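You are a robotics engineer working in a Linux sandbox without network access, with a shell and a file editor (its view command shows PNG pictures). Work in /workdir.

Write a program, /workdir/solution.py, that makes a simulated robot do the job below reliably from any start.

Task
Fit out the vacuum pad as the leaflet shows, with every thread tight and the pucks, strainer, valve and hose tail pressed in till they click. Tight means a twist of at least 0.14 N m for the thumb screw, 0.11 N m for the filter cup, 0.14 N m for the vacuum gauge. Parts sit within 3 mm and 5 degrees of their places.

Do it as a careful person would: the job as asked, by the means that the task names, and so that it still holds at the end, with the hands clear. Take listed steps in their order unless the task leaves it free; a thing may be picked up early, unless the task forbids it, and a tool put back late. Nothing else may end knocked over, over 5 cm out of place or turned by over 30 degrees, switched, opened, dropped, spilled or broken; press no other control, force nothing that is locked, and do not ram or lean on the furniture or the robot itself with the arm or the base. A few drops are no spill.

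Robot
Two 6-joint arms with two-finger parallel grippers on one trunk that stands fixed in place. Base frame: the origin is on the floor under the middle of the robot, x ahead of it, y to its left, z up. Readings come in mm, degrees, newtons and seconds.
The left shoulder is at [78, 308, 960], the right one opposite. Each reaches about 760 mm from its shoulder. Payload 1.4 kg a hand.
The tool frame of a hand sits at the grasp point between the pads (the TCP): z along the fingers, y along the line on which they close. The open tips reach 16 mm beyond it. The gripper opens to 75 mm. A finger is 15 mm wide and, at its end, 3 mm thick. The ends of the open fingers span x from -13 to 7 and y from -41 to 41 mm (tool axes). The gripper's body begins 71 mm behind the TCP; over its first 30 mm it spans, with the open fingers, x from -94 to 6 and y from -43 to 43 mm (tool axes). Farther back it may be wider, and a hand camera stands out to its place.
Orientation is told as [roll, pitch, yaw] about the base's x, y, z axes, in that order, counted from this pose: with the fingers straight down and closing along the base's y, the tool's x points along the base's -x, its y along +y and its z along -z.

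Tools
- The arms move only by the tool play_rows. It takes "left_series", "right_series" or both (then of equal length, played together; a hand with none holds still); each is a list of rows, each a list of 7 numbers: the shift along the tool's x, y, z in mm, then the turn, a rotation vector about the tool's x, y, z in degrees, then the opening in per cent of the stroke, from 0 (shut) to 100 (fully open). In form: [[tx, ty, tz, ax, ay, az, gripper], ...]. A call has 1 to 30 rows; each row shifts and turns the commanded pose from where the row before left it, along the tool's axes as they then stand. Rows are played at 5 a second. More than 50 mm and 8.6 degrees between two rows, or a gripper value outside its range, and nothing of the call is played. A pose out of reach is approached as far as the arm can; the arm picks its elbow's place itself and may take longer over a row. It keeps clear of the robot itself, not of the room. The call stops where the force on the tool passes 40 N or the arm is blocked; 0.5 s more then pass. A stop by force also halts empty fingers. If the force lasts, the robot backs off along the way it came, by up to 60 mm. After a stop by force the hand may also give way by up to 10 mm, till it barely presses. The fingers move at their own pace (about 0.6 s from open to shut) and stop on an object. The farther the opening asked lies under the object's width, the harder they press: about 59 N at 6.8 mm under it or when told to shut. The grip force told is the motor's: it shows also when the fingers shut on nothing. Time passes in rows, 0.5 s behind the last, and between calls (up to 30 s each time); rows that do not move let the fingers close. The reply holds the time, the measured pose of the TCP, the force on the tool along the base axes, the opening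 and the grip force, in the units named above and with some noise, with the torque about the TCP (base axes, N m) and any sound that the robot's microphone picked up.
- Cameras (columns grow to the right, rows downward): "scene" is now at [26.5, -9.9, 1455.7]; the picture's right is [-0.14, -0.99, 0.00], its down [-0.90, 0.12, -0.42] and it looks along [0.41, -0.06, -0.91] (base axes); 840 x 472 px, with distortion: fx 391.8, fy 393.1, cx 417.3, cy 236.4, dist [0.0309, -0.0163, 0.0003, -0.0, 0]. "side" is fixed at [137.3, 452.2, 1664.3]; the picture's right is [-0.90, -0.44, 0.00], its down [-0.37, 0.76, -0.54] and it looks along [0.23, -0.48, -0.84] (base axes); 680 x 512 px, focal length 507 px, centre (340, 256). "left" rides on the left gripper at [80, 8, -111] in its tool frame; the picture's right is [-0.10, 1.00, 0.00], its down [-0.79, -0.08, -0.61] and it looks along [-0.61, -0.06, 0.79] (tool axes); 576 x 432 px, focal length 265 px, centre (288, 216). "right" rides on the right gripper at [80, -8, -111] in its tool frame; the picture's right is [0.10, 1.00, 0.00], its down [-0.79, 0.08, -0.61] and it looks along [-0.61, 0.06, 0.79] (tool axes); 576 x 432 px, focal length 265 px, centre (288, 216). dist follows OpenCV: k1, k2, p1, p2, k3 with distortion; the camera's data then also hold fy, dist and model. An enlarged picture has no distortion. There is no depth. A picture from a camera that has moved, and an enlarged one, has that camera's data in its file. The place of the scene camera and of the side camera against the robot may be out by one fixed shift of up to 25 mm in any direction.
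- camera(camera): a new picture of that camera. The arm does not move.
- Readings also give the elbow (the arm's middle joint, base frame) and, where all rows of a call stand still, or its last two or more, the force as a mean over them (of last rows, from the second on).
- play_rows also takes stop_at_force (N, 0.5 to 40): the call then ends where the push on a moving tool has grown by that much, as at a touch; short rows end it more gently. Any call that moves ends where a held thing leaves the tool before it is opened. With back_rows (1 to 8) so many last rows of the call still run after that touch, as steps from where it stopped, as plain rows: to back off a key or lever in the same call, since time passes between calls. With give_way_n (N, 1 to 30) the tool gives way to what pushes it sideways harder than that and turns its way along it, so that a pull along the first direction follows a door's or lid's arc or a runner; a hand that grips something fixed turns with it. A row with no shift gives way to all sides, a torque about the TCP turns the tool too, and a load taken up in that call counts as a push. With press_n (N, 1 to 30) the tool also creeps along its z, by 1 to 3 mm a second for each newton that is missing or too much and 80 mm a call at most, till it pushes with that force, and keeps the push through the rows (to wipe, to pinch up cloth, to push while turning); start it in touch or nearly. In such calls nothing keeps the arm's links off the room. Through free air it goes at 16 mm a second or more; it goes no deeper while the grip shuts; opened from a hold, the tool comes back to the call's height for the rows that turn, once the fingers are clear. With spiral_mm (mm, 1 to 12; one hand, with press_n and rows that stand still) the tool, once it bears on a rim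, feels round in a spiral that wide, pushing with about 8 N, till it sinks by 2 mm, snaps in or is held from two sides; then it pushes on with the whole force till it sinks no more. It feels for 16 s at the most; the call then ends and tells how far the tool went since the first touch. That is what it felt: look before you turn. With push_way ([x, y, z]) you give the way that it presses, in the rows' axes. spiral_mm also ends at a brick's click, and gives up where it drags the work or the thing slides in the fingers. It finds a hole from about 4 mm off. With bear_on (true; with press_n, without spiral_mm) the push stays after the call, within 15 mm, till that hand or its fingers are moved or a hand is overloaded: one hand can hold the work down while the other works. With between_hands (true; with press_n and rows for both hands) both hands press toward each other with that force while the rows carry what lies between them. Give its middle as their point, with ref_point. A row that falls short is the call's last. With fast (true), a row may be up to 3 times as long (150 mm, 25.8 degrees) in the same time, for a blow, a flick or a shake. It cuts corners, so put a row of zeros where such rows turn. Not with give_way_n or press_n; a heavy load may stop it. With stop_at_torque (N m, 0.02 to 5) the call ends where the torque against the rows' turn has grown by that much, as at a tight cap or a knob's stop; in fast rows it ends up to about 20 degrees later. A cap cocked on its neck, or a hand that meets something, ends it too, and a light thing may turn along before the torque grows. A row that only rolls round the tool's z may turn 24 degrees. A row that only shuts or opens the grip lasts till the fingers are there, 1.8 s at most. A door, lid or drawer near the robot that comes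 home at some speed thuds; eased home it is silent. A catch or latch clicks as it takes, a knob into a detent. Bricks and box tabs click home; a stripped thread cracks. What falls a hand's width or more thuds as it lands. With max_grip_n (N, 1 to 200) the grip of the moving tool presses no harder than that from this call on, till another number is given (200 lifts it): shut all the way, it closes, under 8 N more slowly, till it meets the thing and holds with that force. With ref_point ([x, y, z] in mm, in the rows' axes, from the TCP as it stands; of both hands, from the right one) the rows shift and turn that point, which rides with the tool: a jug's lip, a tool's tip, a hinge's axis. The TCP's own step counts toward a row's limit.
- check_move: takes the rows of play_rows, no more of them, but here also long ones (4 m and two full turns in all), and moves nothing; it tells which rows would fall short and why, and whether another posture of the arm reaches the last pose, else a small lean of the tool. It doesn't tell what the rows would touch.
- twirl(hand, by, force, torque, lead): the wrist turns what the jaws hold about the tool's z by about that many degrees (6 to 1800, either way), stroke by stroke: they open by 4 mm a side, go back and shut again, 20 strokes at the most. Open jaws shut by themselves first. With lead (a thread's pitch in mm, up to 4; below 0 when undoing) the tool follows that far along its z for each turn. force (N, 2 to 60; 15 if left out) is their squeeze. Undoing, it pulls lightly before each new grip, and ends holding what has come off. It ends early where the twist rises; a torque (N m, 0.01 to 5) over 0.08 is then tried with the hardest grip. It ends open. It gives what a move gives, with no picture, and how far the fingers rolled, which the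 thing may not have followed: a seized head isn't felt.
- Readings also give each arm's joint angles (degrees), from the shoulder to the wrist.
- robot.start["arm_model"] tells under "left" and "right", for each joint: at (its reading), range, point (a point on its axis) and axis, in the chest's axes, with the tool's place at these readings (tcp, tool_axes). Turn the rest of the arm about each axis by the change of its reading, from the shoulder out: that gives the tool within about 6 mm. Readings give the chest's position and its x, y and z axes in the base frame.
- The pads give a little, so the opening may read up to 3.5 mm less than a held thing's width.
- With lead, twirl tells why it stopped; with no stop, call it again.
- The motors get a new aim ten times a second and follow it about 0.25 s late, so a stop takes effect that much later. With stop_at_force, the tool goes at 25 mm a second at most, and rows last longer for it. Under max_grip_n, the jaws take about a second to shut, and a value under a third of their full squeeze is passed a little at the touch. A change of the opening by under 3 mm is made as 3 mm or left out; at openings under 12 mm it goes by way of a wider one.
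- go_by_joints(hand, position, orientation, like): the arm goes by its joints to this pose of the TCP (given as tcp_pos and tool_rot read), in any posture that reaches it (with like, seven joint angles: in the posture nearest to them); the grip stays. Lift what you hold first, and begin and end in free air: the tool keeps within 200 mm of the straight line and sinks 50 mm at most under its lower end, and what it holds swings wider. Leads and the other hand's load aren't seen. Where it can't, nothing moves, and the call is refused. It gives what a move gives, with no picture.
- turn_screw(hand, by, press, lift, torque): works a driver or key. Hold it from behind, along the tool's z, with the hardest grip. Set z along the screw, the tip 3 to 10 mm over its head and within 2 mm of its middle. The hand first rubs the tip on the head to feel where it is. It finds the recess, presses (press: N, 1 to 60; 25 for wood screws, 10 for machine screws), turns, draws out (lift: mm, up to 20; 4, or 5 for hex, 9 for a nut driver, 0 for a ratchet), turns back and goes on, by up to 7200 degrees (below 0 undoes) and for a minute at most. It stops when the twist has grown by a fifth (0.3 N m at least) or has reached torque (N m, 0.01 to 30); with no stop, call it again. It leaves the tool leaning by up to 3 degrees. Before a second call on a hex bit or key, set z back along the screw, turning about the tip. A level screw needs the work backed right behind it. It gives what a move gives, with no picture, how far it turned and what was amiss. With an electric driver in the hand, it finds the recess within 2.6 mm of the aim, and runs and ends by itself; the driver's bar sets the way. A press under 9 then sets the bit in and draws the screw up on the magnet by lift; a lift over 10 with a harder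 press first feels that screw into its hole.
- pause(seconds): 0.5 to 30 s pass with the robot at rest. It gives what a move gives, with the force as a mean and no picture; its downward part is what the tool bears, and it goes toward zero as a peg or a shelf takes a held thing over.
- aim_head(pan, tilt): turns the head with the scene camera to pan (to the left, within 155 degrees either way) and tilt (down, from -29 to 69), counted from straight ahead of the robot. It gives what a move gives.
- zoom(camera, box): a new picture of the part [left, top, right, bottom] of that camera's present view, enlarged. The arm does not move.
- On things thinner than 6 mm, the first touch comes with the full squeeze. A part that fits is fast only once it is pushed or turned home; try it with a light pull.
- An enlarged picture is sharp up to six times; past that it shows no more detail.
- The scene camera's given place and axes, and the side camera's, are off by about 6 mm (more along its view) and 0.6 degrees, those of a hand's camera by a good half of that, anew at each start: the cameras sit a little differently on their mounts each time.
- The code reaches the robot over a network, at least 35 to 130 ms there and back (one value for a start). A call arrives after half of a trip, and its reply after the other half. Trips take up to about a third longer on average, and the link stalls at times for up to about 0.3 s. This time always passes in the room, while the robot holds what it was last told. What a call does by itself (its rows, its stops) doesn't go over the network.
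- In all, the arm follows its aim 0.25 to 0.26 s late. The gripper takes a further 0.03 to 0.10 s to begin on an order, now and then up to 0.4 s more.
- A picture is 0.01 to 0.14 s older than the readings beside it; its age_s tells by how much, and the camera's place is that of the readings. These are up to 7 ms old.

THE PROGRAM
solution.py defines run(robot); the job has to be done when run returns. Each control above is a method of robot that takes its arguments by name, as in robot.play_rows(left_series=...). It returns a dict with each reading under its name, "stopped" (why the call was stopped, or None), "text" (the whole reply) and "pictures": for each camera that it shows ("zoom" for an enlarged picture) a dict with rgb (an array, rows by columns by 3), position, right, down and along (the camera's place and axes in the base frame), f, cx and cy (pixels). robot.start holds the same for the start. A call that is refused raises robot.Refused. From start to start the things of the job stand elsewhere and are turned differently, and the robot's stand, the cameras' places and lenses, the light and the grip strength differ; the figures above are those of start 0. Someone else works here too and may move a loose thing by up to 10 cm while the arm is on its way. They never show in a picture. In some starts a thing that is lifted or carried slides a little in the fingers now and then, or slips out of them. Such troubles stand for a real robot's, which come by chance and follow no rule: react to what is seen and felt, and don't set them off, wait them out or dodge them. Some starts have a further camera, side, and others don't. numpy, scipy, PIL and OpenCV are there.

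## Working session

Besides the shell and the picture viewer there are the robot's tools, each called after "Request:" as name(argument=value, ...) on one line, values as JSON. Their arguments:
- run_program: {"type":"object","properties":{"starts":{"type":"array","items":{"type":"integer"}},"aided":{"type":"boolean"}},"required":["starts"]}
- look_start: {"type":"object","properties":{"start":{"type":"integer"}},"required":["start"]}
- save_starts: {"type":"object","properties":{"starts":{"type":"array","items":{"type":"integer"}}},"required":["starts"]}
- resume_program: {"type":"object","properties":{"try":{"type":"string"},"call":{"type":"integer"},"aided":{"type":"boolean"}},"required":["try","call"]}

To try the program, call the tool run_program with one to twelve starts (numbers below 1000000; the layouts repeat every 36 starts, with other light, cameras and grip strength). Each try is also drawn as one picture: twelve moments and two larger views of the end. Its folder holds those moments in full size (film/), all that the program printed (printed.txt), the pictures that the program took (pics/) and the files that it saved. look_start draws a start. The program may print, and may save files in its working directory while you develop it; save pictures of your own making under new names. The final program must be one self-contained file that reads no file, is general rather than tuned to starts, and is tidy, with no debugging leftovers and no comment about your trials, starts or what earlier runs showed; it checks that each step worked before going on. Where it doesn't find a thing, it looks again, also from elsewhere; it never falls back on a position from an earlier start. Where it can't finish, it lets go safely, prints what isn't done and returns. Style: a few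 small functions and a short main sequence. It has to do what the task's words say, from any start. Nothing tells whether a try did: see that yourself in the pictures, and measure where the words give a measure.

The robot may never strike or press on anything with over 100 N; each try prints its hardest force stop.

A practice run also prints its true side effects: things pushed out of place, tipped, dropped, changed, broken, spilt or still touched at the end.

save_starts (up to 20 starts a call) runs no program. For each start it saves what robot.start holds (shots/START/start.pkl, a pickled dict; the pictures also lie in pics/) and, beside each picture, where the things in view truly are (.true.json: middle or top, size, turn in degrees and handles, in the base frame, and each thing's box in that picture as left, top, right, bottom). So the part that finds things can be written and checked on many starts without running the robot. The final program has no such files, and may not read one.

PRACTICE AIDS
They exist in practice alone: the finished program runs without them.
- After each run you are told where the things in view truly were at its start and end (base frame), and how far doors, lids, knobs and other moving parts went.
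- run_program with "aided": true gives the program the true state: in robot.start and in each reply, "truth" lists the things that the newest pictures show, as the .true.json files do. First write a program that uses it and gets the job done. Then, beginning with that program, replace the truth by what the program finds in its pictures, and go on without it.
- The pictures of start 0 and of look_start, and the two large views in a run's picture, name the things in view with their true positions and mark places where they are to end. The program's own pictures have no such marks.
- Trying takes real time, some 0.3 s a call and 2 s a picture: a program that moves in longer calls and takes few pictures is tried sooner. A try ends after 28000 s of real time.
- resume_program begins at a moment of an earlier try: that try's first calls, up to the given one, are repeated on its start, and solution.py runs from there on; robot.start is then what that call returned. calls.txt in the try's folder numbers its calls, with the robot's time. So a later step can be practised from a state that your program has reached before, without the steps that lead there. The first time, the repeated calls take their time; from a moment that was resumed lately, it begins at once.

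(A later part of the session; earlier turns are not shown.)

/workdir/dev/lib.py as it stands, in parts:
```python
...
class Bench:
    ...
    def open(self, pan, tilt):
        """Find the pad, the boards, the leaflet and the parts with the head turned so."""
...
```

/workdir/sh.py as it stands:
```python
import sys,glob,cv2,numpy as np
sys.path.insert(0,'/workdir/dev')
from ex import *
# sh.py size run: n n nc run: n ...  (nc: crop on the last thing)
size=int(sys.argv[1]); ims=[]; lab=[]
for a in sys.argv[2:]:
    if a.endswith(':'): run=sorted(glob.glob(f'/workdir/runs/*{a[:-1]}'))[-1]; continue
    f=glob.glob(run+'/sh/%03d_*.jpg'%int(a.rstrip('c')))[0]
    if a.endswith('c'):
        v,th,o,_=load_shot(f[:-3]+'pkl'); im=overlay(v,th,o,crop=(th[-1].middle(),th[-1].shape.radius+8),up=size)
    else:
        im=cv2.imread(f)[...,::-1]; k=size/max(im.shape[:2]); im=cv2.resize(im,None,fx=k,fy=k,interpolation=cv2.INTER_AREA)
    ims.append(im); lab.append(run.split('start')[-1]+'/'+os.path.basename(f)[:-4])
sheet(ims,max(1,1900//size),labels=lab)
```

```bash
cd /workdir; for s in 0 10 12 17; do echo "#### $s"; grep -E "=====|TROUBLE|JOLT|STOPPED|ASTRAY" runs/049_start$s/log.txt | cut -c1-150 | sed 's/===== /=/' | tr '\n' '|' | cut -c1-3300; echo; done
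```

```text
#### 0
=clear|TROUBLE the strainer is not where it was 129.3|=draw|=0 manifold 201.6|=1 screw 250.9|=2 screw 431.2|=3 puck 622.1|=4 puck 679.6|=5 puck 738.2|=6 puck 794.7|=7 strainer 852.0|=8 long strip 948.5|=9 long strip 1084.7|TROUBLE the long strip does not go into the groove 1253.6|=10 short strip 1386.7|=11 short strip 1542.0|=review 1642.8|=9 long strip 1734.8|TROUBLE the long strip had to be shoved 1777.7|TROUBLE the long strip is not where it was 1804.2|TROUBLE the long strip is not where it was 1837.0|TROUBLE the long strip is not where it was 1870.5|TROUBLE the long strip had to be shoved 1913.7|TROUBLE the long strip had to be shoved 1967.6|TROUBLE the long strip had to be shoved 2015.1|TROUBLE no long strip is to be seen 2087.3|TROUBLE the long strip is not where it was 2124.9|TROUBLE the long strip had to be shoved 2171.6|

#### 10
=clear|TROUBLE the strainer had to be shoved 150.5|=draw|=0 manifold 191.3|TROUBLE the fingers missed the manifold 225.2|=1 screw 283.8|TROUBLE the screw is not where it was 290.2|=2 screw 480.3|TROUBLE the screw is not where it was 486.9|=3 puck 721.2|=4 puck 824.5|TROUBLE the puck lies badly in the fingers 878.0|=5 puck 1056.8|TROUBLE the puck does not find its hole 1221.1|=6 puck 1298.0|=7 strainer 1395.2|=8 long strip 1505.7|TROUBLE the long strip does not go into the groove 1727.8|TROUBLE the long strip does not go into the groove 1963.5|STOPPED play_rows 2136.3 stopped in row 3 (left hand): the force on the tool passed its limit at 40 N (the readings are from after the stop); the comm|TROUBLE stopped in row 3 (left hand): the force on the tool passed its limit at 40 N (the readings are from after the stop); the commanded pose is now|TROUBLE the long strip does not go into the groove 2355.6|TROUBLE the long strip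 does not go into the groove 2570.8|TROUBLE the long strip does not go into the groove 2786.3|STOPPED play_rows 2855.2 stopped in row 3 (left hand): the force on the tool passed its limit at 40 N (the readings are from after the stop); the comm|TROUBLE stopped in row 3 (left hand): the force on the tool passed its limit at 40 N (the readings are from after the stop); the commanded pose is now|ASTRAY [[ 26.9  80.4  13.8  68.   54.4 -61.6]|=9 long strip 3005.0|=10 short strip 3106.3|=11 short strip 3209.9|=review 3315.1|=12 fence 3338.3|TROUBLE the fingers missed the fence 3369.2|=13 cartridge 3487.7|=14 cup 3546.0|=15 gauge 3688.6|TROUBLE the gauge is stuck 3766.1|=16 hose tail 3928.4|=17 valve 4027.5|=review 4360.0|

#### 12
=clear|=draw|=0 manifold 146.6|=1 screw 194.4|=2 screw 370.6|TROUBLE the screw had to be shoved 395.1|TROUBLE the screw had to be shoved 435.1|TROUBLE the screw does not find its hole 555.2|=3 puck 795.0|=4 puck 851.2|=5 puck 905.3|=6 puck 955.5|=7 strainer 1009.5|=8 long strip 1064.1|=9 long strip 1159.5|=10 short strip 1248.8|=11 short strip 1352.5|=review 1452.1|=12 fence 1476.1|=13 cartridge 1558.5|JOLT 1606.8 [('persist', 2147), ('fit_part', 2090), ('let_go', 1630), ('follow', 966)] [[0, 0, 0, 0], [1, 1, 2, 22], [0, 0, 0, 0], [0, 0, 0, 0], [0, 1|=14 cup 1632.4|=15 gauge 1777.0|=16 hose tail 2192.7|ASTRAY [[-21.   10.1 142.1  18.8  44.  -76.7]|=17 valve 2283.0|=review 2602.6|

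#### 17
=clear|TROUBLE the hose tail had to be shoved 189.2|=draw|=0 manifold 290.0|=1 screw 343.8|=2 screw 523.7|=3 puck 708.6|=4 puck 776.7|=5 puck 853.5|=6 puck 906.5|=7 strainer 968.7|TROUBLE the fingers missed the strainer 995.1|=8 long strip 1074.6|=9 long strip 1178.8|=10 short strip 1275.9|=11 short strip 1378.2|=review 1482.0|=12 fence 1543.5|=13 cartridge 1615.9|=14 cup 1689.3|=15 gauge 1843.2|JOLT 1903.0 [('fit_part', 2089), ('peck_in', 1737), ('dip', 1721), ('follow', 966)] [[0, 0, 0, 0], [0, 0, 0, 0], [0, 0, 2, 21], [0, 0, 0, 0], [0, 1, 0|TROUBLE the gauge is stuck 1922.3|=16 hose tail 2039.9|TROUBLE the manifold is not where it was 2084.0|=17 valve 2188.4|=review 2525.6|
```

```bash
cd /workdir; grep -h -B12 -A6 JOLT runs/049_start12/log.txt | cut -c1-230; echo; grep -h -B7 -A4 JOLT runs/049_start17/log.txt | cut -c1-230; for s in 12 17; do awk '/===== review/{n++} n==2' runs/049_start$s/log.txt | grep -E "measure|TRUE|stands" | cut -c1-120; done
```

```text
 held 0.42 [-0.1 -0.  -0.   0.   0.   0. ]
   #96 aim
  dry [-0.4 -0.2 15.2 -0.   0.  -0.1]
 work manifold 0.71 [-0.1  0.5 -0.2  0.  -0.1 -0. ]
 held 0.42 [-0.1  0.  -0.  -0.  -0.  -0. ]
   #97 aim
  peck [0. 0.] [ 1.4 -0.  -3.9] 2.4
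  peck [-0.4  0.4] [ 0.  -0.5 -4. ] 1.8
  peck [ 0.1 -0.8] [ 1.2 -0.8 -4.5] 2.7
  sank [ 1.  -0.5  6.2 -0.1 -0.2 -0. ] 3.9
   stir [ 0.  -1.6 -1.1] 1.4
  down [ 1.1 -2.4  4.4 -0.5 -0.3 -0. ] 1.4
JOLT 1606.8 [('persist', 2147), ('fit_part', 2090), ('let_go', 1630), ('follow', 966)] [[0, 0, 0, 0], [1, 1, 2, 22], [0, 0, 0, 0], [0, 0, 0, 0], [0, 1, 0, 0]] [-0.4, -0.1, -1.0]
 work manifold 0.73 [ 0.1 -0.7  0.2  0.  -0.1  0. ]
measure cartridge 0.8 [-0.7  0.1  1.4 -0.2 -0.  -0. ]
   TRUE cartridge [ -28. -109.   25.] 16.0 0
   #98 measure
 work manifold 0.79 [-1.7  1.2 -0.1 -0.1  0.1  0. ]
  settle [-0.8 -0.  -0.2]

 held 0.67 [ 0.  -0.8  1.1 -3.  -0.2 -0. ]
   #103 aim
  dry [ 0.3 -1.3 10.5 -0.2 -0.1  0.1]
 work manifold 0.56 [-0.   0.   0.   0.1 -0.  -0. ]
 held 0.68 [-0.   0.   0.1 -0.  -0.  -0. ]
   #104 aim
  peck [0. 0.] [-0.3  0.2 -5.6] 1.9
JOLT 1903.0 [('fit_part', 2089), ('peck_in', 1737), ('dip', 1721), ('follow', 966)] [[0, 0, 0, 0], [0, 0, 0, 0], [0, 0, 2, 21], [0, 0, 0, 0], [0, 1, 0, 0]] [0.4, -0.4, 3.8]
  sank [-0.5  0.6  3.1  0.   0.  -0.1] 3.8
   stir [ 0.7 -0.8  0.5] 3.7
   stir [ 0.5 -1.3  0.7] 4.3
   stir [ 0.3 -1.4  0.6] 3.3
measure long strip 0.62 [-0.1  1.5  1.  -0.   0.  -0. ]
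   TRUE long strip [ 0. 61.  4.] 0.0 20
   TRUE long strip [  0. -61.   2.] 0.0 0
   #173 measure
measure long strip 0.82 [ 0.2  0.1  0.5 -0.1 -0.   0.1]
   TRUE long strip [ 0. 61.  4.] 0.0 20
   TRUE long strip [  0. -61.   2.] 0.0 0
   #174 measure
measure short strip 0.86 [1.5 0.1 0.1 0.2 0.4 0.2]
   TRUE short strip [75. -1.  2.] 90.0 0
   TRUE short strip [-75.   0.   2.] 270.0 0
   #175 measure
measure short strip 0.9 [-1.2  0.6 -0.1  0.2 -0.4  0.1]
   TRUE short strip [75. -1.  2.] 90.0 0
   TRUE short strip [-75.   0.   2.] 270.0 0
   #176 measure
measure fence 0.86 [ 0.2  0.3 -0.1  0.  -0.7  0.2]
   TRUE fence [114.   0.  -5.] 0.0 0
   #177 measure
measure long strip 0.89 [-0.   0.   0.7  0.7 -0.3  0.2]
   TRUE long strip [ 0.9 60.2  2. ] 0.0 0
   TRUE long strip [  0.8 -60.8   4. ] 0.0 21
   #153 measure
measure long strip 0.62 [ 0.7  0.6  0.7  0.  -0.   0.1]
   TRUE long strip [ 0.9 60.2  2. ] 0.0 0
   TRUE long strip [  0.8 -60.8   4. ] 0.0 21
   #154 measure
measure short strip 0.89 [-1.6  0.8  0.6  0.2 -0.3 -0. ]
   TRUE short strip [75.8 -0.1  2. ] -90.0 0
   TRUE short strip [-74.2   0.5   2. ] -90.0 0
   #155 measure
measure short strip 0.87 [-1.   0.  -0.1  0.1 -0.7 -0.2]
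   TRUE short strip [75.8 -0.1  2. ] -90.0 0
   TRUE short strip [-74.2   0.5   2. ] -90.0 0
   #156 measure
measure fence 0.9 [ 0.4  1.7  0.3 -0.  -0.5  0.5]
   TRUE fence [114.8  -0.8  -5. ] 0.0 0
   #157 measure
```

```bash
cd /workdir; awk '/===== 8 long/,0' runs/049_start0/log.txt | grep -v -E "settle|poke|gone|work pad|held|rest/free" | sed -E 's/\[-?[0-9.]+, -?[0-9.]+, /[/; s/ +/ /g' | cut -c1-110 | head -150
```

```text
===== 8 long strip 948.5
 #52 inspect
 seen long strip 0.92 6.77 [ 0.6 -1.6 -0.1] 0.27
take long strip left 3.59 3.14 tilt 0.27 12 28
 #53 hover
 seen long strip 0.88 6.64 [-0.3 0.8 -0. ] 0.83
 grip 10.4 [ 0. -0.6 -0.5 -0.1 0.3 0.1]
 lifted 11.97 [-1.3]
 strip width 10.4 12
arrive long strip 0.45 tilt 0.03
 #54 aim
 #55 aim
 lay (0, np.float64(14.5), 4) [ 1.1 14.9 2.8 0.3 -0. -0. ] [4.0]
 lay (-4, -3, 1.5, 16, 3) [ -1.8 0.7 7. -15.8 -2.9 -0.5] [2.6]
 lay (0.5, -3, 1.5, 16, 3) [ 2.3 0.4 6.6 -15.9 -2.4 -0.3] [0.6]
 lay (0.5, -3, 1.5, 16) [ 1.7 0.8 5.2 -15.7 0.4 -0.1] [2.8]
 lay (0.5, 0.5, 0.5, 16) [ -0.1 2.9 5.2 -16. 0.1 0.2] [6.1]
 lay (0.5, 0.5, 0) [ 0.7 1.9 2.9 0.2 0.1 -0.1] [3.8]
 lay (-1, 0, 0) [-1.1 1.7 2.8 0.2 0.1 0.2] [5.6]
 lay (0, -1, 0) [ 1. -0.8 3. -0. 0.3 -0.1] [6.1]
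 lay (1, 0, 0) [ 1.8 -0.3 3.1 -0. 0.3 -0.2] [5.3]
 lay (0, 1, 0) [-0.4 2.4 2.6 0.3 0.1 0.1] [4.9]
 lay (0, 0, 0) [ 0.6 0.2 2.7 0.1 0.1 -0.1] [5.6]
 #56 aim
 lay (0, np.float64(14.5), 4) [-1.1 15.2 2.4 0.4 0.4 -0.1] [5.1]
 lay (-4, -3, 1.5, 16, 3) [ -3.1 -0.9 6.6 -15.8 2.8 0.4] [2.5]
 lay (0.5, -3, 1.5, 16, 3) [ 1.7 -0.4 6.7 -15.7 2.7 0.5] [0.5]
 lay (0.5, -3, 1.5, 16) [ 1.2 -0.8 3.8 -16. 0.3 0. ] [2.8]
 lay (0.5, 0.5, 0.5, 16) [ 1.4 0.6 3.5 -16.2 -0. -0. ] [2.2]
 lay (0.5, 0.5, 0) [-0. 1.4 2.7 -0.3 0. 0.2] [3.2]
 lay (-1, 0, 0) [-1.2 -0.5 2.8 -0.4 0. -0. ] [6.3]
 lay (0, -1, 0) [-0.3 -1.2 3. -0.4 0.2 0.1] [5.2]
 lay (1, 0, 0) [1.9 1.3 2.6 0. 0.1 0.3] [4.3]
 lay (0, 1, 0) [ 1.1 1.6 2.7 -0.1 0. 0.1] [5.3]
 lay (0, 0, 0) [-0. -0.3 2.5 -0.2 0. -0. ] [6.2]
measure long strip 0.88 [-0.7 -0.1 0.9 0. -0.7 0.2]
 TRUE long strip [ 1.8 60.5 2. ] 0.0 0
 #57 measure
stands long strip [1.9 0.6 2.1]
===== 9 long strip 1084.7
anchor left [ 1.7 2.3 1.6 -0.2 0.1 -0. ]
 #58 inspect
 seen long strip 0.88 5.66 [ 0.6 3.2 -0.4] 0.15
take long strip left 4.05 3.09 tilt 10.14 12 28
 #59 hover
 seen long strip 0.9 5.95 [ 0.3 -2.1 0. ] 1.01
 grip 10.4 [-0.3 -0.4 0.1 -0.1 -0.3 0.1]
 lifted 11.76 [0.6]
 strip width 10.4 12
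arrive long strip 0.99 tilt 10.38
 #60 aim
 #61 aim
 lay (0, np.float64(-14.5), 4) [ 0.4 -10.5 2.8 -0.8 -0.2 0.2] [3.9]
 lay (-4, -3, 1.5, 16, 3) [-2.7 0.3 6.9 15.8 2.8 -0.3] [1.9]
 lay (0.5, -3, 1.5, 16, 3) [ 3.7 -0.5 6.5 15.8 2.1 -0.3] [0.7]
 lay (0.5, -3, 1.5, 16) [ 3.3 0.1 5.1 15.9 -0.1 -0.2] [2.8]
 lay (0.5, 0.5, 0.5, 16) [ 0.8 2.3 5. 15.9 -0.1 0. ] [4.8]
 lay (0.5, 0.5, 0) [ 1.2 0.8 2.9 0.2 0. -0.2] [3.6]
 lay (-1, 0, 0) [-0.6 0.7 3.1 0.1 -0.1 0. ] [3.5]
 lay (0, -1, 0) [ 1.5 -3. 3.3 0.3 -0.4 -0.3] [4.7]
 lay (1, 0, 0) [ 2. -2.5 3.7 0.5 -0.2 -0.4] [3.9]
 lay (0, 1, 0) [-0.5 0.2 2.9 0.4 0. -0. ] [3.0]
 lay (0, 0, 0) [-0.1 -1.5 3. 0.5 0. -0.1] [4.0]
 #62 aim
 lay (0, np.float64(-14.5), 4) [ -1.2 -10.7 2.8 -1. -0.4 -0.1] [3.9]
 lay (-4, -3, 1.5, 16, 3) [-4. 0.5 6.8 15.6 -3.3 0.5] [0.3]
 lay (0.5, -3, 1.5, 16, 3) [ 2.2 1.9 6. 15.5 -2.6 0.6] [0.5]
 lay (0.5, -3, 1.5, 16) [ 1. 1.3 5.3 15.7 -0.6 0.4] [3.3]
 lay (0.5, 0.5, 0.5, 16) [ 1.3 2.4 5.1 15.9 -0.4 0.2] [3.7]
 lay (0.5, 0.5, 0) [ 0.1 1.6 2.8 0.1 -0.3 -0.1] [3.0]
 lay (-1, 0, 0) [-1.6 -0.9 2.9 0.3 -0.2 -0.3] [5.9]
 lay (0, -1, 0) [-0.9 -1. 2.9 0.1 -0.2 -0.1] [3.9]
 lay (1, 0, 0) [ 2. 1.1 3.1 -0. -0.1 0.2] [6.0]
 lay (0, 1, 0) [ 0.5 1. 3.3 -0. -0.1 -0. ] [3.3]
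 lay (0, 0, 0) [-0.3 -0. 2.7 0.2 -0.1 -0.1] [7.6]
 #63 aim
 lay (0, np.float64(-14.5), 4) [ 0.4 -11. 3.3 -0.7 -0.3 0.2] [4.9]
 lay (-4, -3, 1.5, 16, 3) [-2.2 0.8 7.6 15.6 2.7 -0.5] [2.8]
 lay (0.5, -3, 1.5, 16, 3) [ 2.2 0.4 7. 15.8 2.4 -0.5] [1.6]
 lay (0.5, -3, 1.5, 16) [ 1.9 1.2 4.9 15.7 -0.1 -0.1] [2.7]
 lay (0.5, 0.5, 0.5, 16) [-0.6 3.3 4.8 15.6 -0. 0.2] [4.4]
 lay (0.5, 0.5, 0) [ 0.4 2.1 2.9 0.3 -0.2 -0.1] [3.9]
 lay (-1, 0, 0) [-1.9 2.2 2.5 0.1 -0.2 0.2] [3.3]
 lay (0, -1, 0) [ 0.5 -1.3 2.8 0.4 -0.3 -0.1] [4.2]
 lay (1, 0, 0) [ 0.8 -0.9 3. 0.3 -0.2 -0.2] [5.0]
 lay (0, 1, 0) [-1.6 2. 2.9 0.2 0. 0. ] [3.9]
 lay (0, 0, 0) [ 0.4 -0.3 2.5 0.3 0.1 -0.2] [5.2]
 #64 aim
 lay (0, np.float64(-14.5), 4) [-2.7 -9.6 3.4 -0.9 -0.7 0.1] [3.5]
 lay (-4, -3, 1.5, 16, 3) [-3.9 0.3 6.3 15.7 -3.1 0.4] [0.1]
 lay (0.5, -3, 1.5, 16, 3) [ 3.4 1.5 6.5 15.5 -2.4 0.6] [1.2]
 lay (0.5, -3, 1.5, 16) [ 1.7 0.4 5.4 15.7 -0.2 0.2] [3.2]
 lay (0.5, 0.5, 0.5, 16) [ 2.6 2.1 4.9 16.1 0.1 0.1] [3.9]
 lay (0.5, 0.5, 0) [ 0.8 2.2 2.9 -0.2 -0.1 -0.1] [3.6]
 lay (-1, 0, 0) [-0.7 -0.3 3. 0.1 -0.1 -0.2] [6.0]
 lay (0, -1, 0) [ 0.3 -0.2 2.9 0.1 -0. -0.1] [5.0]
 lay (1, 0, 0) [ 3.1 2.2 2.9 -0.1 0.2 0.2] [5.2]
 lay (0, 1, 0) [ 1.2 1.5 2.8 -0.1 0.1 0. ] [5.3]
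 lay (0, 0, 0) [ 0.1 0.6 2.5 0. -0. -0.1] [5.5]
TROUBLE the long strip does not go into the groove 1253.6
 lifted 10.51 [-1.2]
set down 42.59 [430.1 240.3 789.8] tilt 10.36 0.0
 #65 survey
 #66 inspect
 seen long strip 0.88 6.75 [-0. -1.5 0.1] 0.2
take long strip left 3.93 2.95 tilt 10.02 12 28
 #67 hover
 seen long strip 0.84 6.71 [-0.4 0. -0. ] 1.36
 grip 10.8 [-0. -0.6 -1. -0.1 0.2 0.1]
 lifted 13.82 [-0.9]
 strip width 10.6 12
arrive long strip 1.0 tilt 10.03
 #68 aim
 #69 aim
 lay (0, np.float64(-14.5), 4) [ 0.7 -11. 4. -0.7 -0.3 -0. ] [3.0]
 lay (-4, -3, 1.5, 16, 3) [-1.6 0.7 6.3 15.8 2.7 -0.4] [2.0]
 lay (0.5, -3, 1.5, 16, 3) [ 3.5 0. 6.5 15.8 1.9 -0.5] [0.4]
 lay (0.5, -3, 1.5, 16) [ 3.1 0.2 3.4 15.6 -0.3 -0.2] [1.9]
 lay (0.5, 0.5, 0.5, 16) [ 0.4 2.9 3.2 15.5 -0.1 0.1] [2.9]
 lay (0.5, 0.5, 0) [ 1. 1.4 1.2 0.2 -0.1 -0.1] [2.2]
 lay (-1, 0, 0) [-0.8 1.3 1.1 -0.1 -0.3 0.1] [4.2]
 lay (0, -1, 0) [ 1.5 -2.3 1.5 0. -0.3 -0. ] [2.7]
 lay (1, 0, 0) [ 2. -1.9 1.9 0.5 -0.1 -0.1] [3.9]
 lay (0, 1, 0) [-0.5 1.6 1.4 0. -0. 0.2] [3.9]
 lay (0, 0, 0) [-0. 0.1 1.2 -0.1 -0.2 0.1] [5.3]
measure long strip 0.87 [-0.5 0.5 0.4 -0. 0.2 0.2]
 TRUE long strip [ 0.6 -60.5 2. ] 0.0 0
 TRUE long strip [ 1.8 60.5 2. ] 0.0 0
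 #70 measure
stands long strip [ 0.8 -0.2 1.1]
===== 10 short strip 1386.7
 #71 inspect
 seen short strip 0.95 6.74 [ 0.4 0.1 -0.1] 0.09
take short strip left 3.94 2.93 tilt 10.01 12 28
 #72 hover
 seen short strip 0.9 7.01 [1.6 1.8 0.1] 1.74
 grip 10.4 [ 0.2 0.1 1.3 -0. 0.1 0. ]
 lifted 10.01 [-0.2]
 strip width 10.4 12
arrive short strip 1.03 tilt 10.21
anchor left [-0.2 1. 4.5 0.2 0.1 0.1]
 #73 aim
 #74 aim
 lay (0, np.float64(-14.5), 4) [ 1. -12. 4.6 -0.5 0.5 0.1] [4.6]
 lay (-4, -3, 1.5, 16, 7) [-2.4 0.7 8.3 15.6 -6.6 0.9] [1.9]
 lay (0.5, -3, 1.5, 16, 7) [ 3.8 0.1 9.1 15.7 -6.3 1. ] [0.6]
 lay (0.5, -3, 1.5, 16) [ 4.7 0.7 11.7 15.6 0.4 0.1] [4.9]
 lay (0.5, 0.5, 0.5, 16) [ 0.7 6.1 5.1 15.2 0.2 -0.1] [5.5]
 lay (0.5, 0.5, 0) [ 0. 4.6 3.8 -0.7 -0.1 0.2] [3.8]
 lay (-1, 0, 0) [-1.3 3. 3.9 -0.5 -0.1 0.1] [4.7]
```

```bash
cd /workdir; cat > dev/ls.py <<'EOF'
import re,glob,sys,numpy as np
for f in sorted(glob.glob('/workdir/runs/'+sys.argv[1]+'*/log.txt')):
    out=[]
    for l in open(f):
        if l.startswith('arrive'): kind=l.split()[1][0].upper()
        if l.startswith('  lay'):
            v=[float(x) for x in re.findall(r'-?\d+\.\d*',l[l.index('['):])]
            if '14.5' in l[:32]: rim=v[2]; lev=np.clip(rim-5,-2.5,4); out.append('\n  %s rim %.1f'%(kind,rim) if False else ' | %s %.1f'%(kind,rim))
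            elif l.startswith('  lay (0, 0, 0)'): out.append('>%.1f'%(v[2]+lev))
        if l.startswith('measure') and 'strip' in l and out and out[-1][0]=='>': out.append(' m%s'%l.split('[')[1].split()[2])
    print(f[14:26],''.join(out))
EOF
python3 dev/ls.py "04[4-9]"
```

```text
044_start2/l  | L 4.4>0.5 m0.6 | S 4.6>0.8 m0.1 | S 5.2>0.5 m0.3
044_start4/l  | L 3.7 | L 3.9>2.1 | L 4.3 | L 4.8>2.9 | L 5.2>1.5 m0.5 | L 4.5>2.0 m0.9 | S 4.8>1.3 m-0. | S 4.3>2.7 | S 4.5>1.4 m-0.1
044_start7/l  | L 4.6>-0.2 m0.6 | L 5.4>1.5 m0.2 | S 3.8>0.4 m-0. | S 3.0>-0.8 m-0.2
044_start8/l  | L 5.8>1.3 m0.8 | L 4.3>0.8 m0.8 | S 4.2>0.6 m-0.1 | S 4.3>0.8 m0.3
045_start16/ 
045_start17/ 
045_start18/ 
045_start19/ 
045_start20/ 
045_start21/ 
045_start22/ 
045_start23/ 
046_start1/l 
046_start3/l 
046_start5/l 
046_start6/l  | L 5.0>3.7 | L 5.0>4.3 | L 5.5>4.1 | L 4.9>3.9 | L 4.3>3.9 | L 4.2>3.7 | L 4.3>3.9 | L 4.5>4.1 | L 3.8>3.1 | L 3.7>3.1 | L 3.9>3.6 | L 4.5>3.9 | L 4.4>3.9 | L 5.1>4.4 | L 5.6>5.1 | L 5.6>5.0 | L 4.1>3.6 | L 4.5>3.8 | L 5.2>3.6 | L 4.3>3.4 | L 4.3>3.7 | L 4.2>3.4 | L 4.3>3.6 | L 4.3>3.7 | L 4.3>3.7 | L 4.1>3.5 | L 3.7>3.4 | L 3.9>3.4 | L 3.9>3.0 | L 3.8>3.1 | L 3.6>3.4 | L 3.8>3.1 | L 3.5>2.6 | L 3.9>3.2 | L 4.4>3.8 | L 4.0>11.9 | L 5.7>5.4 | L 5.8>5.0 | L 6.5>6.1 | L 6.4>5.9 | L 3.7>2.8 | L 4.5>3.8 | L 4.7>3.8 | L 4.2>3.5 | L 3.7>3.1 | L 3.3>2.7 | L 3.7>2.8 | L 4.3>3.7 | S 3.0>1.5 | S 3.3>2.4 | S 3.5>2.3 | S 3.4 | S 3.8>2.4 | S 3.7 | S 3.6>2.8 | S 4.2 | S 3.8>2.9 | S 4.8>4.8 | S 4.0>3.2 | S 4.4 | S 5.5>3.7 | S 6.0 | S 6.2>4.5 | S 5.3 | S 3.7>1.7 | S 3.4>2.7 | S 3.5>2.6 | S 4.0 | S 3.0>2.3 | S 3.9 | S 3.7 | S 3.7>2.8 | S 5.1 | S 4.5>3.9 | S 4.6>4.2 | S 4.8>4.3 | S 4.2>3.5 | S 4.1>3.4 | S 4.2 | S 3.9>3.6 | S 3.5 | S 3.4 | S 4.5 | S 4.6>4.0 | S 4.4>3.6 | S 4.0 | S 4.3>3.8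 | S 4.5>3.9 | S 3.8 | S 4.4 | S 4.2>3.5 | S 4.1>4.0 | S 3.0 | S 3.6 | S 3.9 | S 4.2>3.5
047_start13/  | L 5.1>0.9 m0.9 | L 5.2>1.3 m0.5 | S 4.2>1.9 | S 4.1>1.6 | S 4.4>1.8 m0.2 | S 6.1>2.1 m0.2
047_start23/  | L 5.0>0.7 m1. | L 4.5>0.9 m0.3 | S 5.2>1.0 m-0. | S 4.3>0.1 m0.1
047_start6/l  | L 4.3>0.8 m0.6 | L 4.4>0.3 m0.5 | S 4.5>2.2 | S 3.6>2.8 | S 3.3>2.4 | S 4.7>2.5 | S 5.8 | S 12.1>0.0 m0.3 | S 3.2>-0.6 m-0.
047_start9/l  | L 5.2>1.5 m0.4 | L 5.7>2.1 m1. | S 4.7>0.8 m-0.2 | S 4.5>-0.2 m-0.2
049_start0/l  | L 2.8>0.5 | L 2.4>0.0 m0.9 | L 2.8>0.8 | L 2.8>0.5 | L 3.3>0.8 | L 3.4>0.9 | L 4.0>0.2 m0.4 | S 4.6>3.0 | S 4.8>1.7 m0.1 | S 4.6>0.7 m0.3
049_start10/  | L 2.0>1.3 | L 2.1>1.9 | L 2.4>2.4 | L 3.2>2.7 | L 2.9>2.4 | L 2.3>2.4 | L 2.9>2.7 | L 2.9 | L 2.7>1.8 | L 3.3>3.2 | L 3.5>1.2 | L 3.1 | L 3.0>1.1 | L 2.6>1.6 | L 2.3>0.7 | L 2.6>0.5 | L 2.9>0.5 | L 2.4 | L 3.3>1.6 | L 2.0>0.7 | L 2.4>1.7 | L 2.7>1.4 | L 3.1>0.3 m0.2 | L 4.7>0.5 m0.8 | S 3.7>-0.3 m0.2 | S 5.5>1.6 m0.1
049_start12/  | L 5.1>0.5 m0.3 | L 5.6>0.9 m0.4 | S 4.9>1.2 m0.2 | S 6.8>2.2 m0.4
049_start17/  | L 5.3>1.2 m0.5 | L 5.1>0.8 m0.6 | S 3.9>-0.3 m0.3 | S 5.8>1.7 m0.3
```

```bash
cd /workdir; awk '/===== 10 short/,0' runs/049_start0/log.txt | grep -v -E "settle|poke|gone|work pad|held|rest/free|lay |lifted|aim" | sed -E 's/\[-?[0-9.]+, -?[0-9.]+, /[/; s/ +/ /g' | cut -c1-110 | tail -n +8 | head -90
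```

```text
 strip width 10.4 12
arrive short strip 1.03 tilt 10.21
anchor left [-0.2 1. 4.5 0.2 0.1 0.1]
measure short strip 0.84 [ 0.3 -0.8 0.1 0. 0.1 0.1]
 TRUE short strip [74.7 -0.1 2. ] -90.0 0
 #76 measure
stands short strip [ 1.2 -0.3 0.8]
===== 11 short strip 1542.0
 #77 inspect
 seen short strip 0.89 6.7 [ 0.2 1.7 -0.6] 0.04
take short strip left 3.53 3.07 tilt 0.04 12 28
 #78 hover
 seen short strip 0.9 6.9 [ 0.5 -0.1 0. ] 2.3
 grip 10.8 [-0.7 0.1 -1.1 0.1 -0.2 -0.1]
 strip width 10.6 12
arrive short strip 0.47 tilt 0.34
anchor left [ 0.8 -0.6 2.9 0.2 0.4 -0. ]
measure short strip 0.86 [ 0.8 -0. 0.3 0.1 -0.6 -0.1]
 TRUE short strip [-74.3 1.1 2. ] -91.0 0
 TRUE short strip [74.7 -0.1 2. ] -90.0 0
 #81 measure
stands short strip [1.9 0.6 2.1]
===== review 1642.8
anchor left [ 0.9 1.6 -2.2 -0. -0.1 -0.1]
measure long strip 0.92 [-0.1 0.5 0.4 0.2 0.2 0. ]
 TRUE long strip [ -0.5 -61.5 4. ] 0.0 71
 TRUE long strip [ 0.8 60.5 2. ] 0.0 0
 #82 measure
measure long strip 0.62 [ 0.3 3.1 0. -0. 0. 0. ]
 TRUE long strip [ -0.5 -61.5 4. ] 0.0 71
 TRUE long strip [ 0.8 60.5 2. ] 0.0 0
 #83 measure
stands long strip [4.5 1.1 5.3]
stands long strip [4.6 0.6 4.8]
measure short strip 0.9 [-0.6 -0.7 0.3 -0.1 -0.2 -0.1]
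 TRUE short strip [-74.3 1.1 2. ] -90.0 0
 TRUE short strip [74.7 -0.1 2. ] -90.0 0
 #84 measure
measure short strip 0.92 [ 0.1 -0.2 0.2 0.1 -0.1 -0. ]
 TRUE short strip [-74.3 1.1 2. ] -90.0 0
 TRUE short strip [74.7 -0.1 2. ] -90.0 0
 #85 measure
===== 9 long strip 1734.8
 #86 survey
 #87 inspect
 seen long strip 0.69 5.97 [-10.8 -10.4 -0.2] 19.26
take long strip right 10.75 10.07 tilt 22.24 12 19
 #88 hover
 seen long strip 0.61 3.94 [-5.2 -8.8 0. ] 19.21
awkward None 56.53 [50.9]
shove long strip right 56.53 [-20. 0. 0.] tilt 16.36
TROUBLE the long strip had to be shoved 1777.7
found long strip 0.8 [325.8 31.4 6.2] 0.27
 #89 survey
anchor left [-3.9 -0.5 -0.5 0.1 -0.4 0.3]
 #90 inspect
 seen long strip 0.57 5.02 [ 17.3 -23.2 42.4] 15.25
take long strip left 6.19 5.22 tilt 20.94 12 28
 #91 hover
 seen long strip 0.48 6.11 [-11.9 -4.7 -0.1] 15.15
TROUBLE the long strip is not where it was 1804.2
found long strip 0.81 [325.8 31.3 6.1] 0.26
 #92 survey
 #93 inspect
 seen long strip 0.6 5.11 [39.3 12.4 -1. ] 0.09
take long strip right 15.64 14.97 tilt 10.0 12 19
 #94 hover
 seen long strip 0.48 3.27 [ 2.5 -6.7 0. ] 0.24
TROUBLE the long strip is not where it was 1837.0
found long strip 0.8 [325.7 31.5 6.2] 0.15
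 #95 survey
anchor left [-2.9 -0.1 0.1 -0. -0.2 0.1]
 #96 inspect
 seen long strip 0.6 5.03 [44.6 12.8 -0.5] 0.05
awkward 15.78 43.32 [48.]
take long strip right 16.44 15.78 tilt 10.03 12 19
 #97 hover
 seen long strip 0.47 3.25 [ 3.5 -3.5 -0. ] 0.1
TROUBLE the long strip is not where it was 1870.5
found long strip 0.82 [349.3 32. 6.1] 0.22
 #98 survey
anchor left [-2.5 -1.7 0.9 0.1 -0.2 0. ]
 #99 inspect
 seen long strip 0.59 4.36 [-4.5 10.9 1.5] 26.25
awkward None 41.7 [43.4]
shove long strip left 41.7 [-20. 0. 0.] tilt 11.68
TROUBLE the long strip had to be shoved 1913.7
found long strip 0.82 [352.5 30.9 6.1] 0.25
 #100 survey
 #101 inspect
```

```bash
cd /workdir; python3 sh.py 470 049_start0: 83 87 88 90 049_start17: 154 049_start12: 173 174; python3 - <<'EOF'
import cv2,numpy as np,glob
m=cv2.imread('/workdir/pics/m.png')
s=cv2.imread(glob.glob('/workdir/runs/049_start0/sh/089_*.jpg')[0]); print(s.shape)
h,w=s.shape[:2]; c=s[int(h*.12):int(h*.62),int(w*.3):int(w*.7)]; c=cv2.resize(c,(470,m.shape[0]//2))
m[m.shape[0]//2:m.shape[0]//2*2,1410:1880]=c; cv2.imwrite('/workdir/pics/m.png',m)
EOF
```

```text
(939, 2332, 3)
```

View /workdir/pics/m.png

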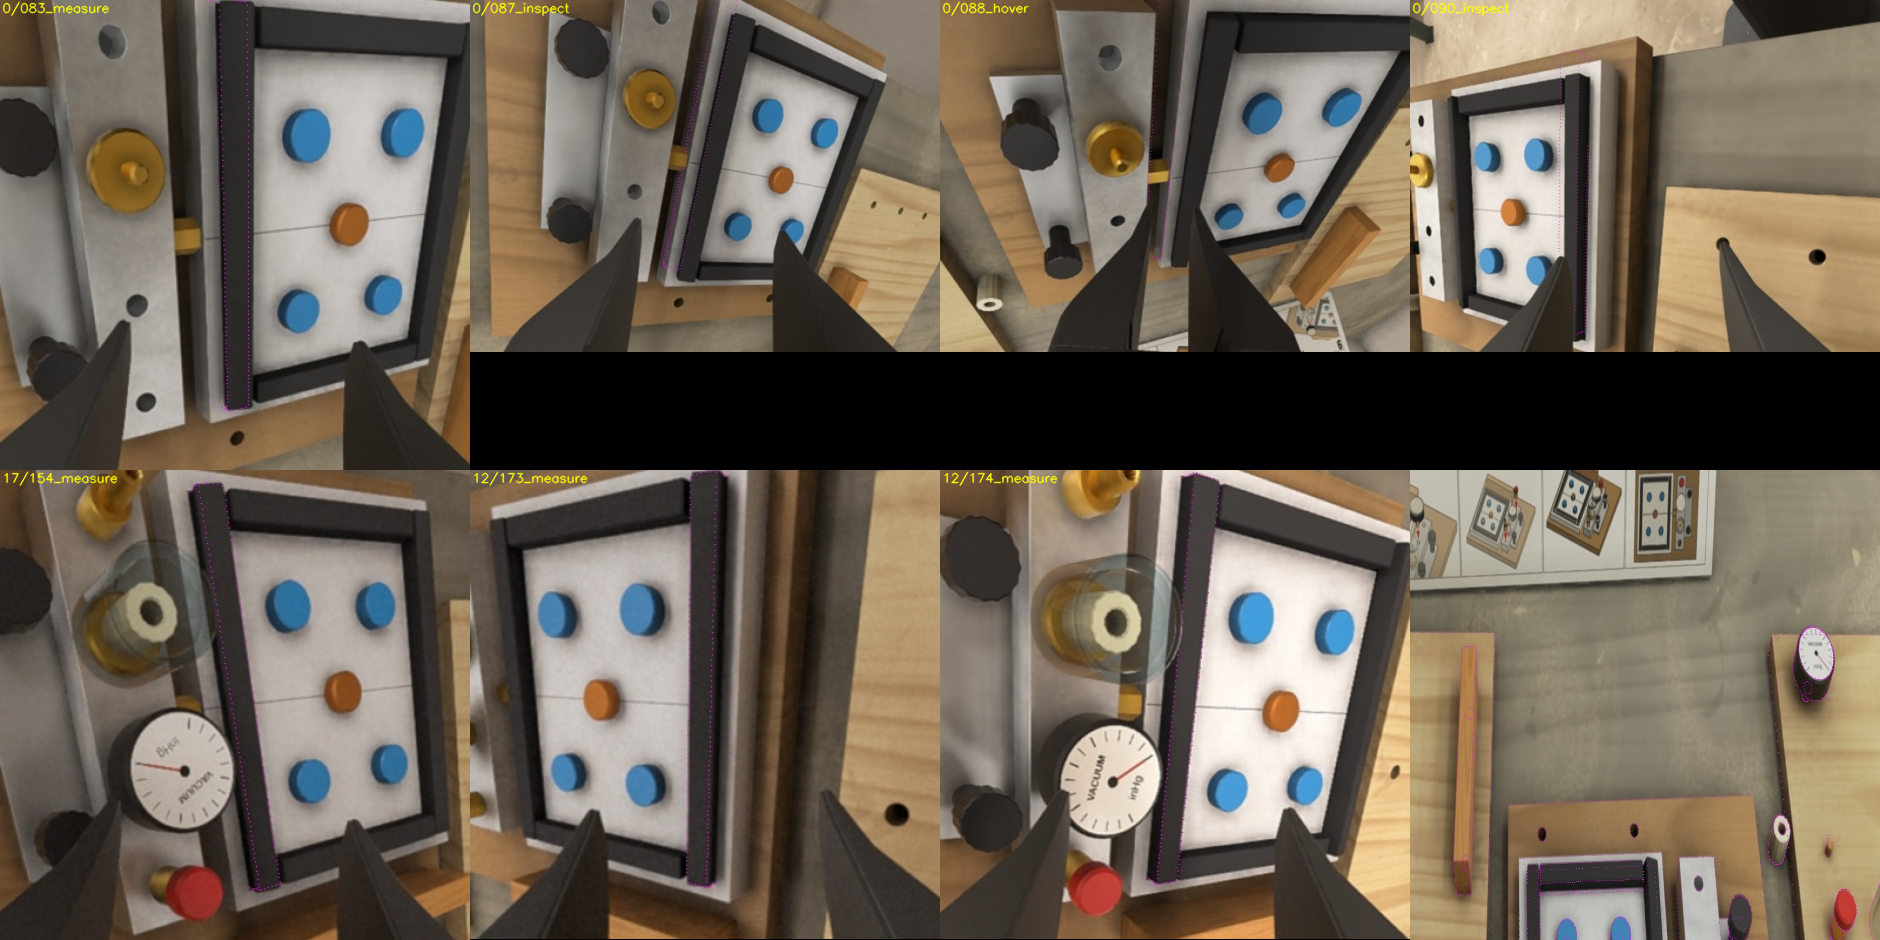

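```bash
cd /workdir; awk '/===== 8 long/,/===== 9 long/' runs/049_start10/log.txt | grep -v -E "settle|poke|gone|work pad|rest/free|lay \((-1|0, -1|1|0, 1),|inspect|hover|lifted|width" | sed -E 's/\[-?[0-9.]+, -?[0-9.]+, /[/; s/ +/ /g' | cut -c1-130 | awk 'NR<42 || /STOPPED|take|arrive|ASTRAY|short|fell/' | cut -c1-260; grep -A14 ASTRAY runs/049_start1[02]/log.txt | grep -E "ASTRAY|\]\]|joint angles|short|anchor" | cut -c1-330
```

```text
===== 8 long strip 1505.7
 seen long strip 0.86 6.52 [ 0.9 2.5 -0.3] 0.61
take long strip left 19.98 10.87 tilt 39.87 12 28
 seen long strip 0.85 5.1 [ 1.5 -1.4 0.1] 0.9
 grip 10.5 [ 0.4 0.4 0.5 -0.2 0.2 -0.1]
 held 0.77 [ 0.3 -0.1 0.1 -0. 0.1 0. ]
arrive long strip 11.66 tilt 40.01
anchor left [ 1.2 1.6 2.1 0. -0. 0. ]
 held 0.77 [-0.7 0.1 0.2 -0. 0.1 0. ]
 #95 aim
 held 0.7 [-0.3 -0. 0. -0. 0.1 0. ]
 #96 aim
 lay (0, np.float64(-14.5), 4) [ 4.5 -2. 2. -1.4 1. 0.4] [3.7]
 lay (-4, -3, 1.5, 16, 3) [-2.4 1.9 9.1 16.6 -3.1 0.5] [2.2]
 lay (0.5, -3, 1.5, 16, 3) [ 1.7 1.2 9.1 16.8 -3.3 0.7] [1.7]
 lay (0.5, -3, 1.5, 16) [ 3. 1.9 5.6 16.9 -0.1 0.3] [1.4]
 lay (0.5, 0.5, 0.5, 16) [-0.7 4.6 6.4 17.1 -0.6 0.1] [4.0]
 lay (0.5, 0.5, 0) [-0.1 2.8 3.7 1.7 -0.1 0.1] [3.0]
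 lay (0, 0, 0) [ 0.8 1.4 3.8 1.7 -0.4 0.2] [2.8]
 held 0.78 [ 0.2 -0.1 -0.1 0. -0.1 -0. ]
 #97 aim
 lay (0, np.float64(-14.5), 4) [-3. -1.4 2.1 -1.5 0.8 0.3] [3.7]
 lay (-4, -3, 1.5, 16, 3) [-3.5 2.9 7.8 16.3 2.4 -0.3] [2.2]
 lay (0.5, -3, 1.5, 16, 3) [ 2.7 3.9 9.1 16.6 2.3 -0.2] [0.4]
 lay (0.5, -3, 1.5, 16) [ 2.9 3.5 6.5 17.1 0.2 -0. ] [2.9]
 lay (0.5, 0.5, 0.5, 16) [ 3.1 4.3 6.7 17.6 -0.1 0. ] [2.4]
 lay (0.5, 0.5, 0) [ 2. 3.1 4.3 1.4 -0.2 -0. ] [2.7]
 lay (0, 0, 0) [ 0.5 1.4 4.4 1.6 -0.6 0.1] [2.9]
 held 0.71 [ 0.3 0. 0.2 0. 0. -0. ]
 #98 aim
 lay (0, np.float64(-14.5), 4) [ 3.3 -0.6 2.4 -1.4 0.9 0.3] [3.9]
 lay (-4, -3, 1.5, 16, 3) [-4.4 2.4 10.3 16.5 -3.3 0.5] [3.7]
 lay (0.5, -3, 1.5, 16, 3) [ 0.9 1. 10.2 16.9 -3.4 0.7] [2.1]
 lay (0.5, -3, 1.5, 16) [ 1.4 1.7 7.4 16.8 -1. 0.3] [3.1]
 lay (0.5, 0.5, 0.5, 16) [-2.3 4.7 7.5 16.9 -1.1 -0.1] [3.3]
 lay (0.5, 0.5, 0) [-1.5 3.2 5.1 1.6 -0.5 0. ] [2.4]
 lay (0, 0, 0) [-0.9 1.8 4.9 1.8 -0.7 0.1] [4.8]
 held 0.68 [-2.9 0.2 0.5 -0. 0.2 0. ]
 #99 aim
 lay (0, np.float64(-14.5), 4) [-3.1 -0.8 3.2 -1.3 0.7 0.1] [3.3]
 lay (-4, -3, 1.5, 16, 3) [-4.2 3.6 8.5 16. 2.7 -0. ] [2.0]
take long strip left 19.2 10.61 tilt 39.8 12 28
arrive long strip 8.65 tilt 39.86
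take long strip right 18.31 12.12 tilt 39.93 12 28
take long strip left 18.65 10.64 tilt 40.5 12 28
arrive long strip 9.1 tilt 39.72
STOPPED play_rows 2136.3 stopped in row 3 (left hand): the force on the tool passed its limit at 40 N (the readings are from after
take long strip left 16.71 9.57 tilt 39.94 12 28
arrive long strip 7.27 tilt 39.72
take long strip left 16.69 9.56 tilt 39.94 12 28
arrive long strip 7.22 tilt 39.87
take long strip left 16.89 9.84 tilt 39.85 12 28
arrive long strip 7.07 tilt 39.71
take long strip left 16.87 9.79 tilt 39.9 12 28
arrive long strip 7.11 tilt 39.61
STOPPED play_rows 2855.2 stopped in row 3 (left hand): the force on the tool passed its limit at 40 N (the readings are from after
ASTRAY [[ 26.9 80.4 13.8 68. 54.4 -61.6]
take long strip left 16.79 9.91 tilt 39.81 12 28
arrive long strip 6.86 tilt 39.71
runs/049_start10/log.txt:ASTRAY [[ 26.9  80.4  13.8  68.   54.4 -61.6]
runs/049_start10/log.txt- [ 19.1  12.2 135.2   3.1 119.   40.9]] 8 time: 2863.4
runs/049_start10/log.txt-left_joint angles: [19.2, 16.3, 0.0, 137.9, -1.4, 119.4, 41.3]
runs/049_start12/log.txt:ASTRAY [[-21.   10.1 142.1  18.8  44.  -76.7]
runs/049_start12/log.txt- [ 12.8  19.8 127.8  35.2  52.8  86.8]] 38 time: 2244.2
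runs/049_start12/log.txt-left_joint angles: [-53.7, -11.0, 0.0, 109.9, 81.3, 89.6, -53.9]
```

```bash
cd /workdir; n=$(awk '/===== 8 long/,/===== 9 long/' runs/049_start10/log.txt | grep -oE "#[0-9]+ aim" | tr -d '#aim ' | head -5 | tr '\n' ' '); echo $n; grep -B9 STOPPED runs/049_start10/log.txt | cut -c1-140 | head -24; python3 sh.py 470 049_start10: $n
```

```text
95 96 97 98 99
  lay (1, 0, 0) [ 1.7  8.8  6.2 -0.3 -0.3 -0.2] [-2.8, 2.0, 3.3]
  lay (0, 1, 0) [ 0.3  9.   5.6 -0.4 -0.2 -0.2] [-1.8, 0.6, 3.7]
  lay (0, 0, 0) [-1.6  7.2  4.9 -0.5 -0.   0.1] [-3.8, 1.5, 5.4]
  settle [ 7.  -2.7 -2.7]
  settle [ 2.2 -0.3 -4.9]
  settle [ 1.8  0.2 -4.2]
 work pad 0.62 [-1.7  1.  -0.3 -0.   0.   0.1]
 held 0.79 [ 0.2 -0.  -0.1  0.  -0.1 -0. ]
   #115 aim
STOPPED play_rows 2136.3 stopped in row 3 (left hand): the force on the tool passed its limit at 40 N (the readings are from after the stop)
--
 held 0.78 [-0.3 -0.   0.1  0.  -0.  -0. ]
   #143 aim
  settle [ 1.  -1.6  1.5]
  settle [ 1.  -2.8  7.3]
  settle [ 0.9 -0.8  3. ]
  settle [-1.2  0.6 -0.8]
 work pad 0.62 [ 1.1 -0.9 -0.8 -0.   0.1 -0. ]
 held 0.79 [-0.3 -0.   0.1  0.   0.1 -0. ]
   #144 aim
STOPPED play_rows 2855.2 stopped in row 3 (left hand): the force on the tool passed its limit at 40 N (the readings are from after the stop)
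```

View /workdir/pics/m.png

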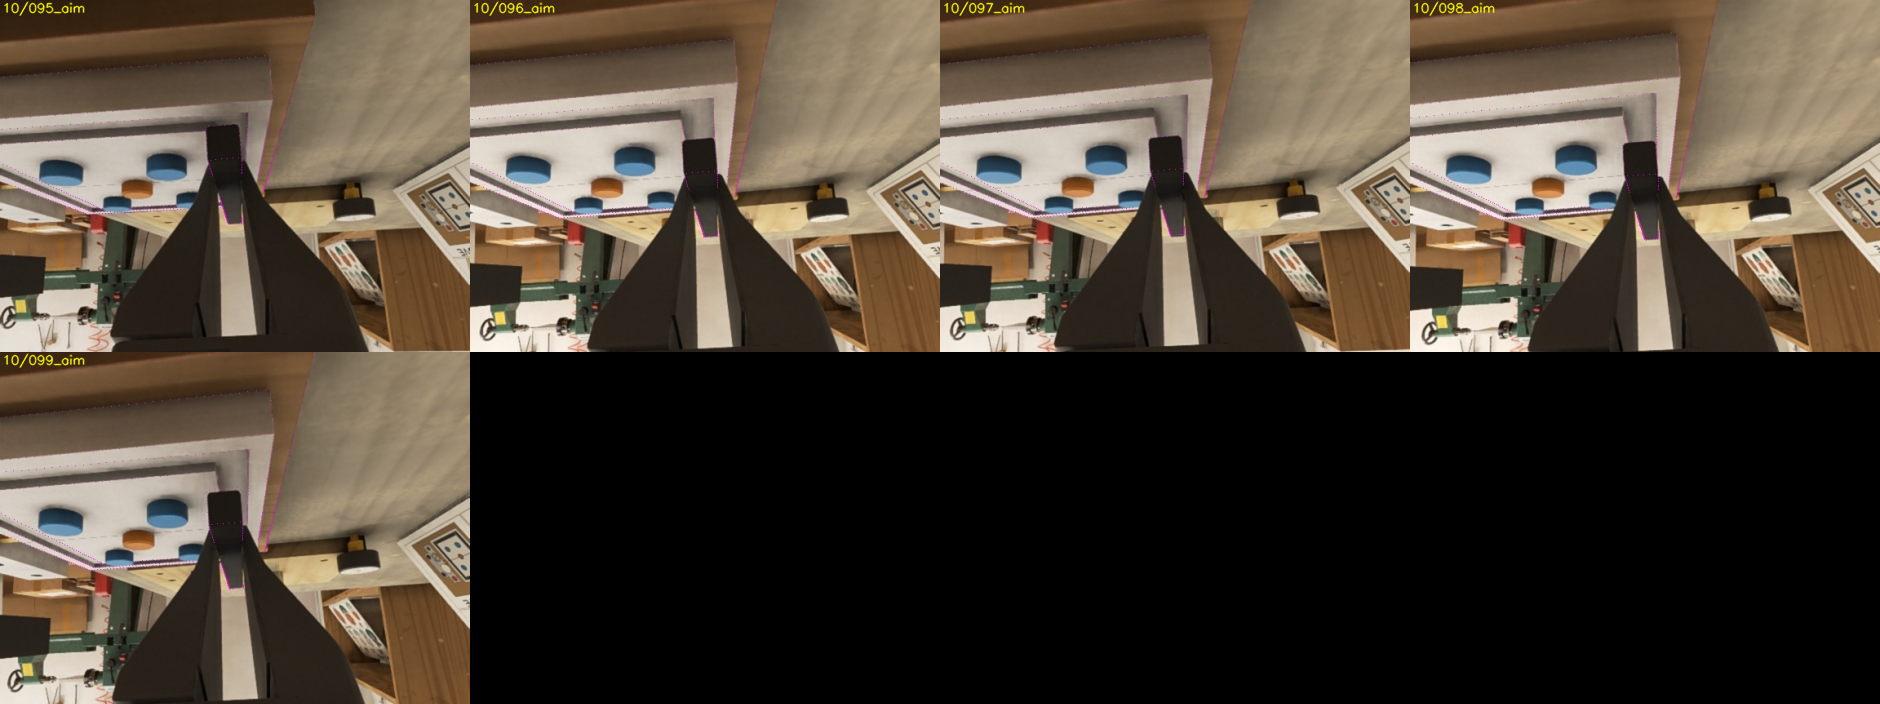

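```bash
cd /workdir; awk '/===== 10 short/,/===== 11/' runs/049_start0/log.txt | grep -E "lay \((0, np|-4|0.5|0, 0)|held|aim" | sed -E 's/\[-?[0-9.]+, -?[0-9.]+, /[/; s/ +/ /g'; python3 sh.py 620 049_start0: 74 75 76c
```

```text
 held 0.86 [-1.2 -0.3 -0.5 -0. 0.1 0. ]
 held 0.84 [-0. 0. -0. -0. 0. 0.]
 #73 aim
 held 0.85 [-0.1 0.1 0.2 -0. 0.1 0.1]
 #74 aim
 lay (0, np.float64(-14.5), 4) [ 1. -12. 4.6 -0.5 0.5 0.1] [4.6]
 lay (-4, -3, 1.5, 16, 7) [-2.4 0.7 8.3 15.6 -6.6 0.9] [1.9]
 lay (0.5, -3, 1.5, 16, 7) [ 3.8 0.1 9.1 15.7 -6.3 1. ] [0.6]
 lay (0.5, -3, 1.5, 16) [ 4.7 0.7 11.7 15.6 0.4 0.1] [4.9]
 lay (0.5, 0.5, 0.5, 16) [ 0.7 6.1 5.1 15.2 0.2 -0.1] [5.5]
 lay (0.5, 0.5, 0) [ 0. 4.6 3.8 -0.7 -0.1 0.2] [3.8]
 lay (0, 0, 0) [-0.1 -0.7 3.4 0.3 -0.1 -0. ] [5.7]
 held 0.85 [ 0.1 -0. 0.1 -0. 0. 0. ]
 #75 aim
 lay (0, np.float64(-14.5), 4) [ -1.3 -11.8 4.8 -0.5 0.6 -0.2] [5.6]
 lay (-4, -3, 1.5, 16, 7) [-3.1 -0.1 8.4 15.8 7. -1.1] [2.0]
 lay (0.5, -3, 1.5, 16, 7) [ 2.9 1.8 8.5 15.4 6.7 -1.3] [0.9]
 lay (0.5, -3, 1.5, 16) [ 0.6 0.8 4.8 15.7 0.2 -0.1] [3.0]
 lay (0.5, 0.5, 0.5, 16) [ 1.8 2.9 4.5 15.8 0.1 -0.2] [3.4]
 lay (0.5, 0.5, 0) [ 1. 2. 2.1 -0. -0.1 -0.1] [3.1]
 lay (0, 0, 0) [-0.2 0.3 1.9 -0. 0. 0.1] [4.1]
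```

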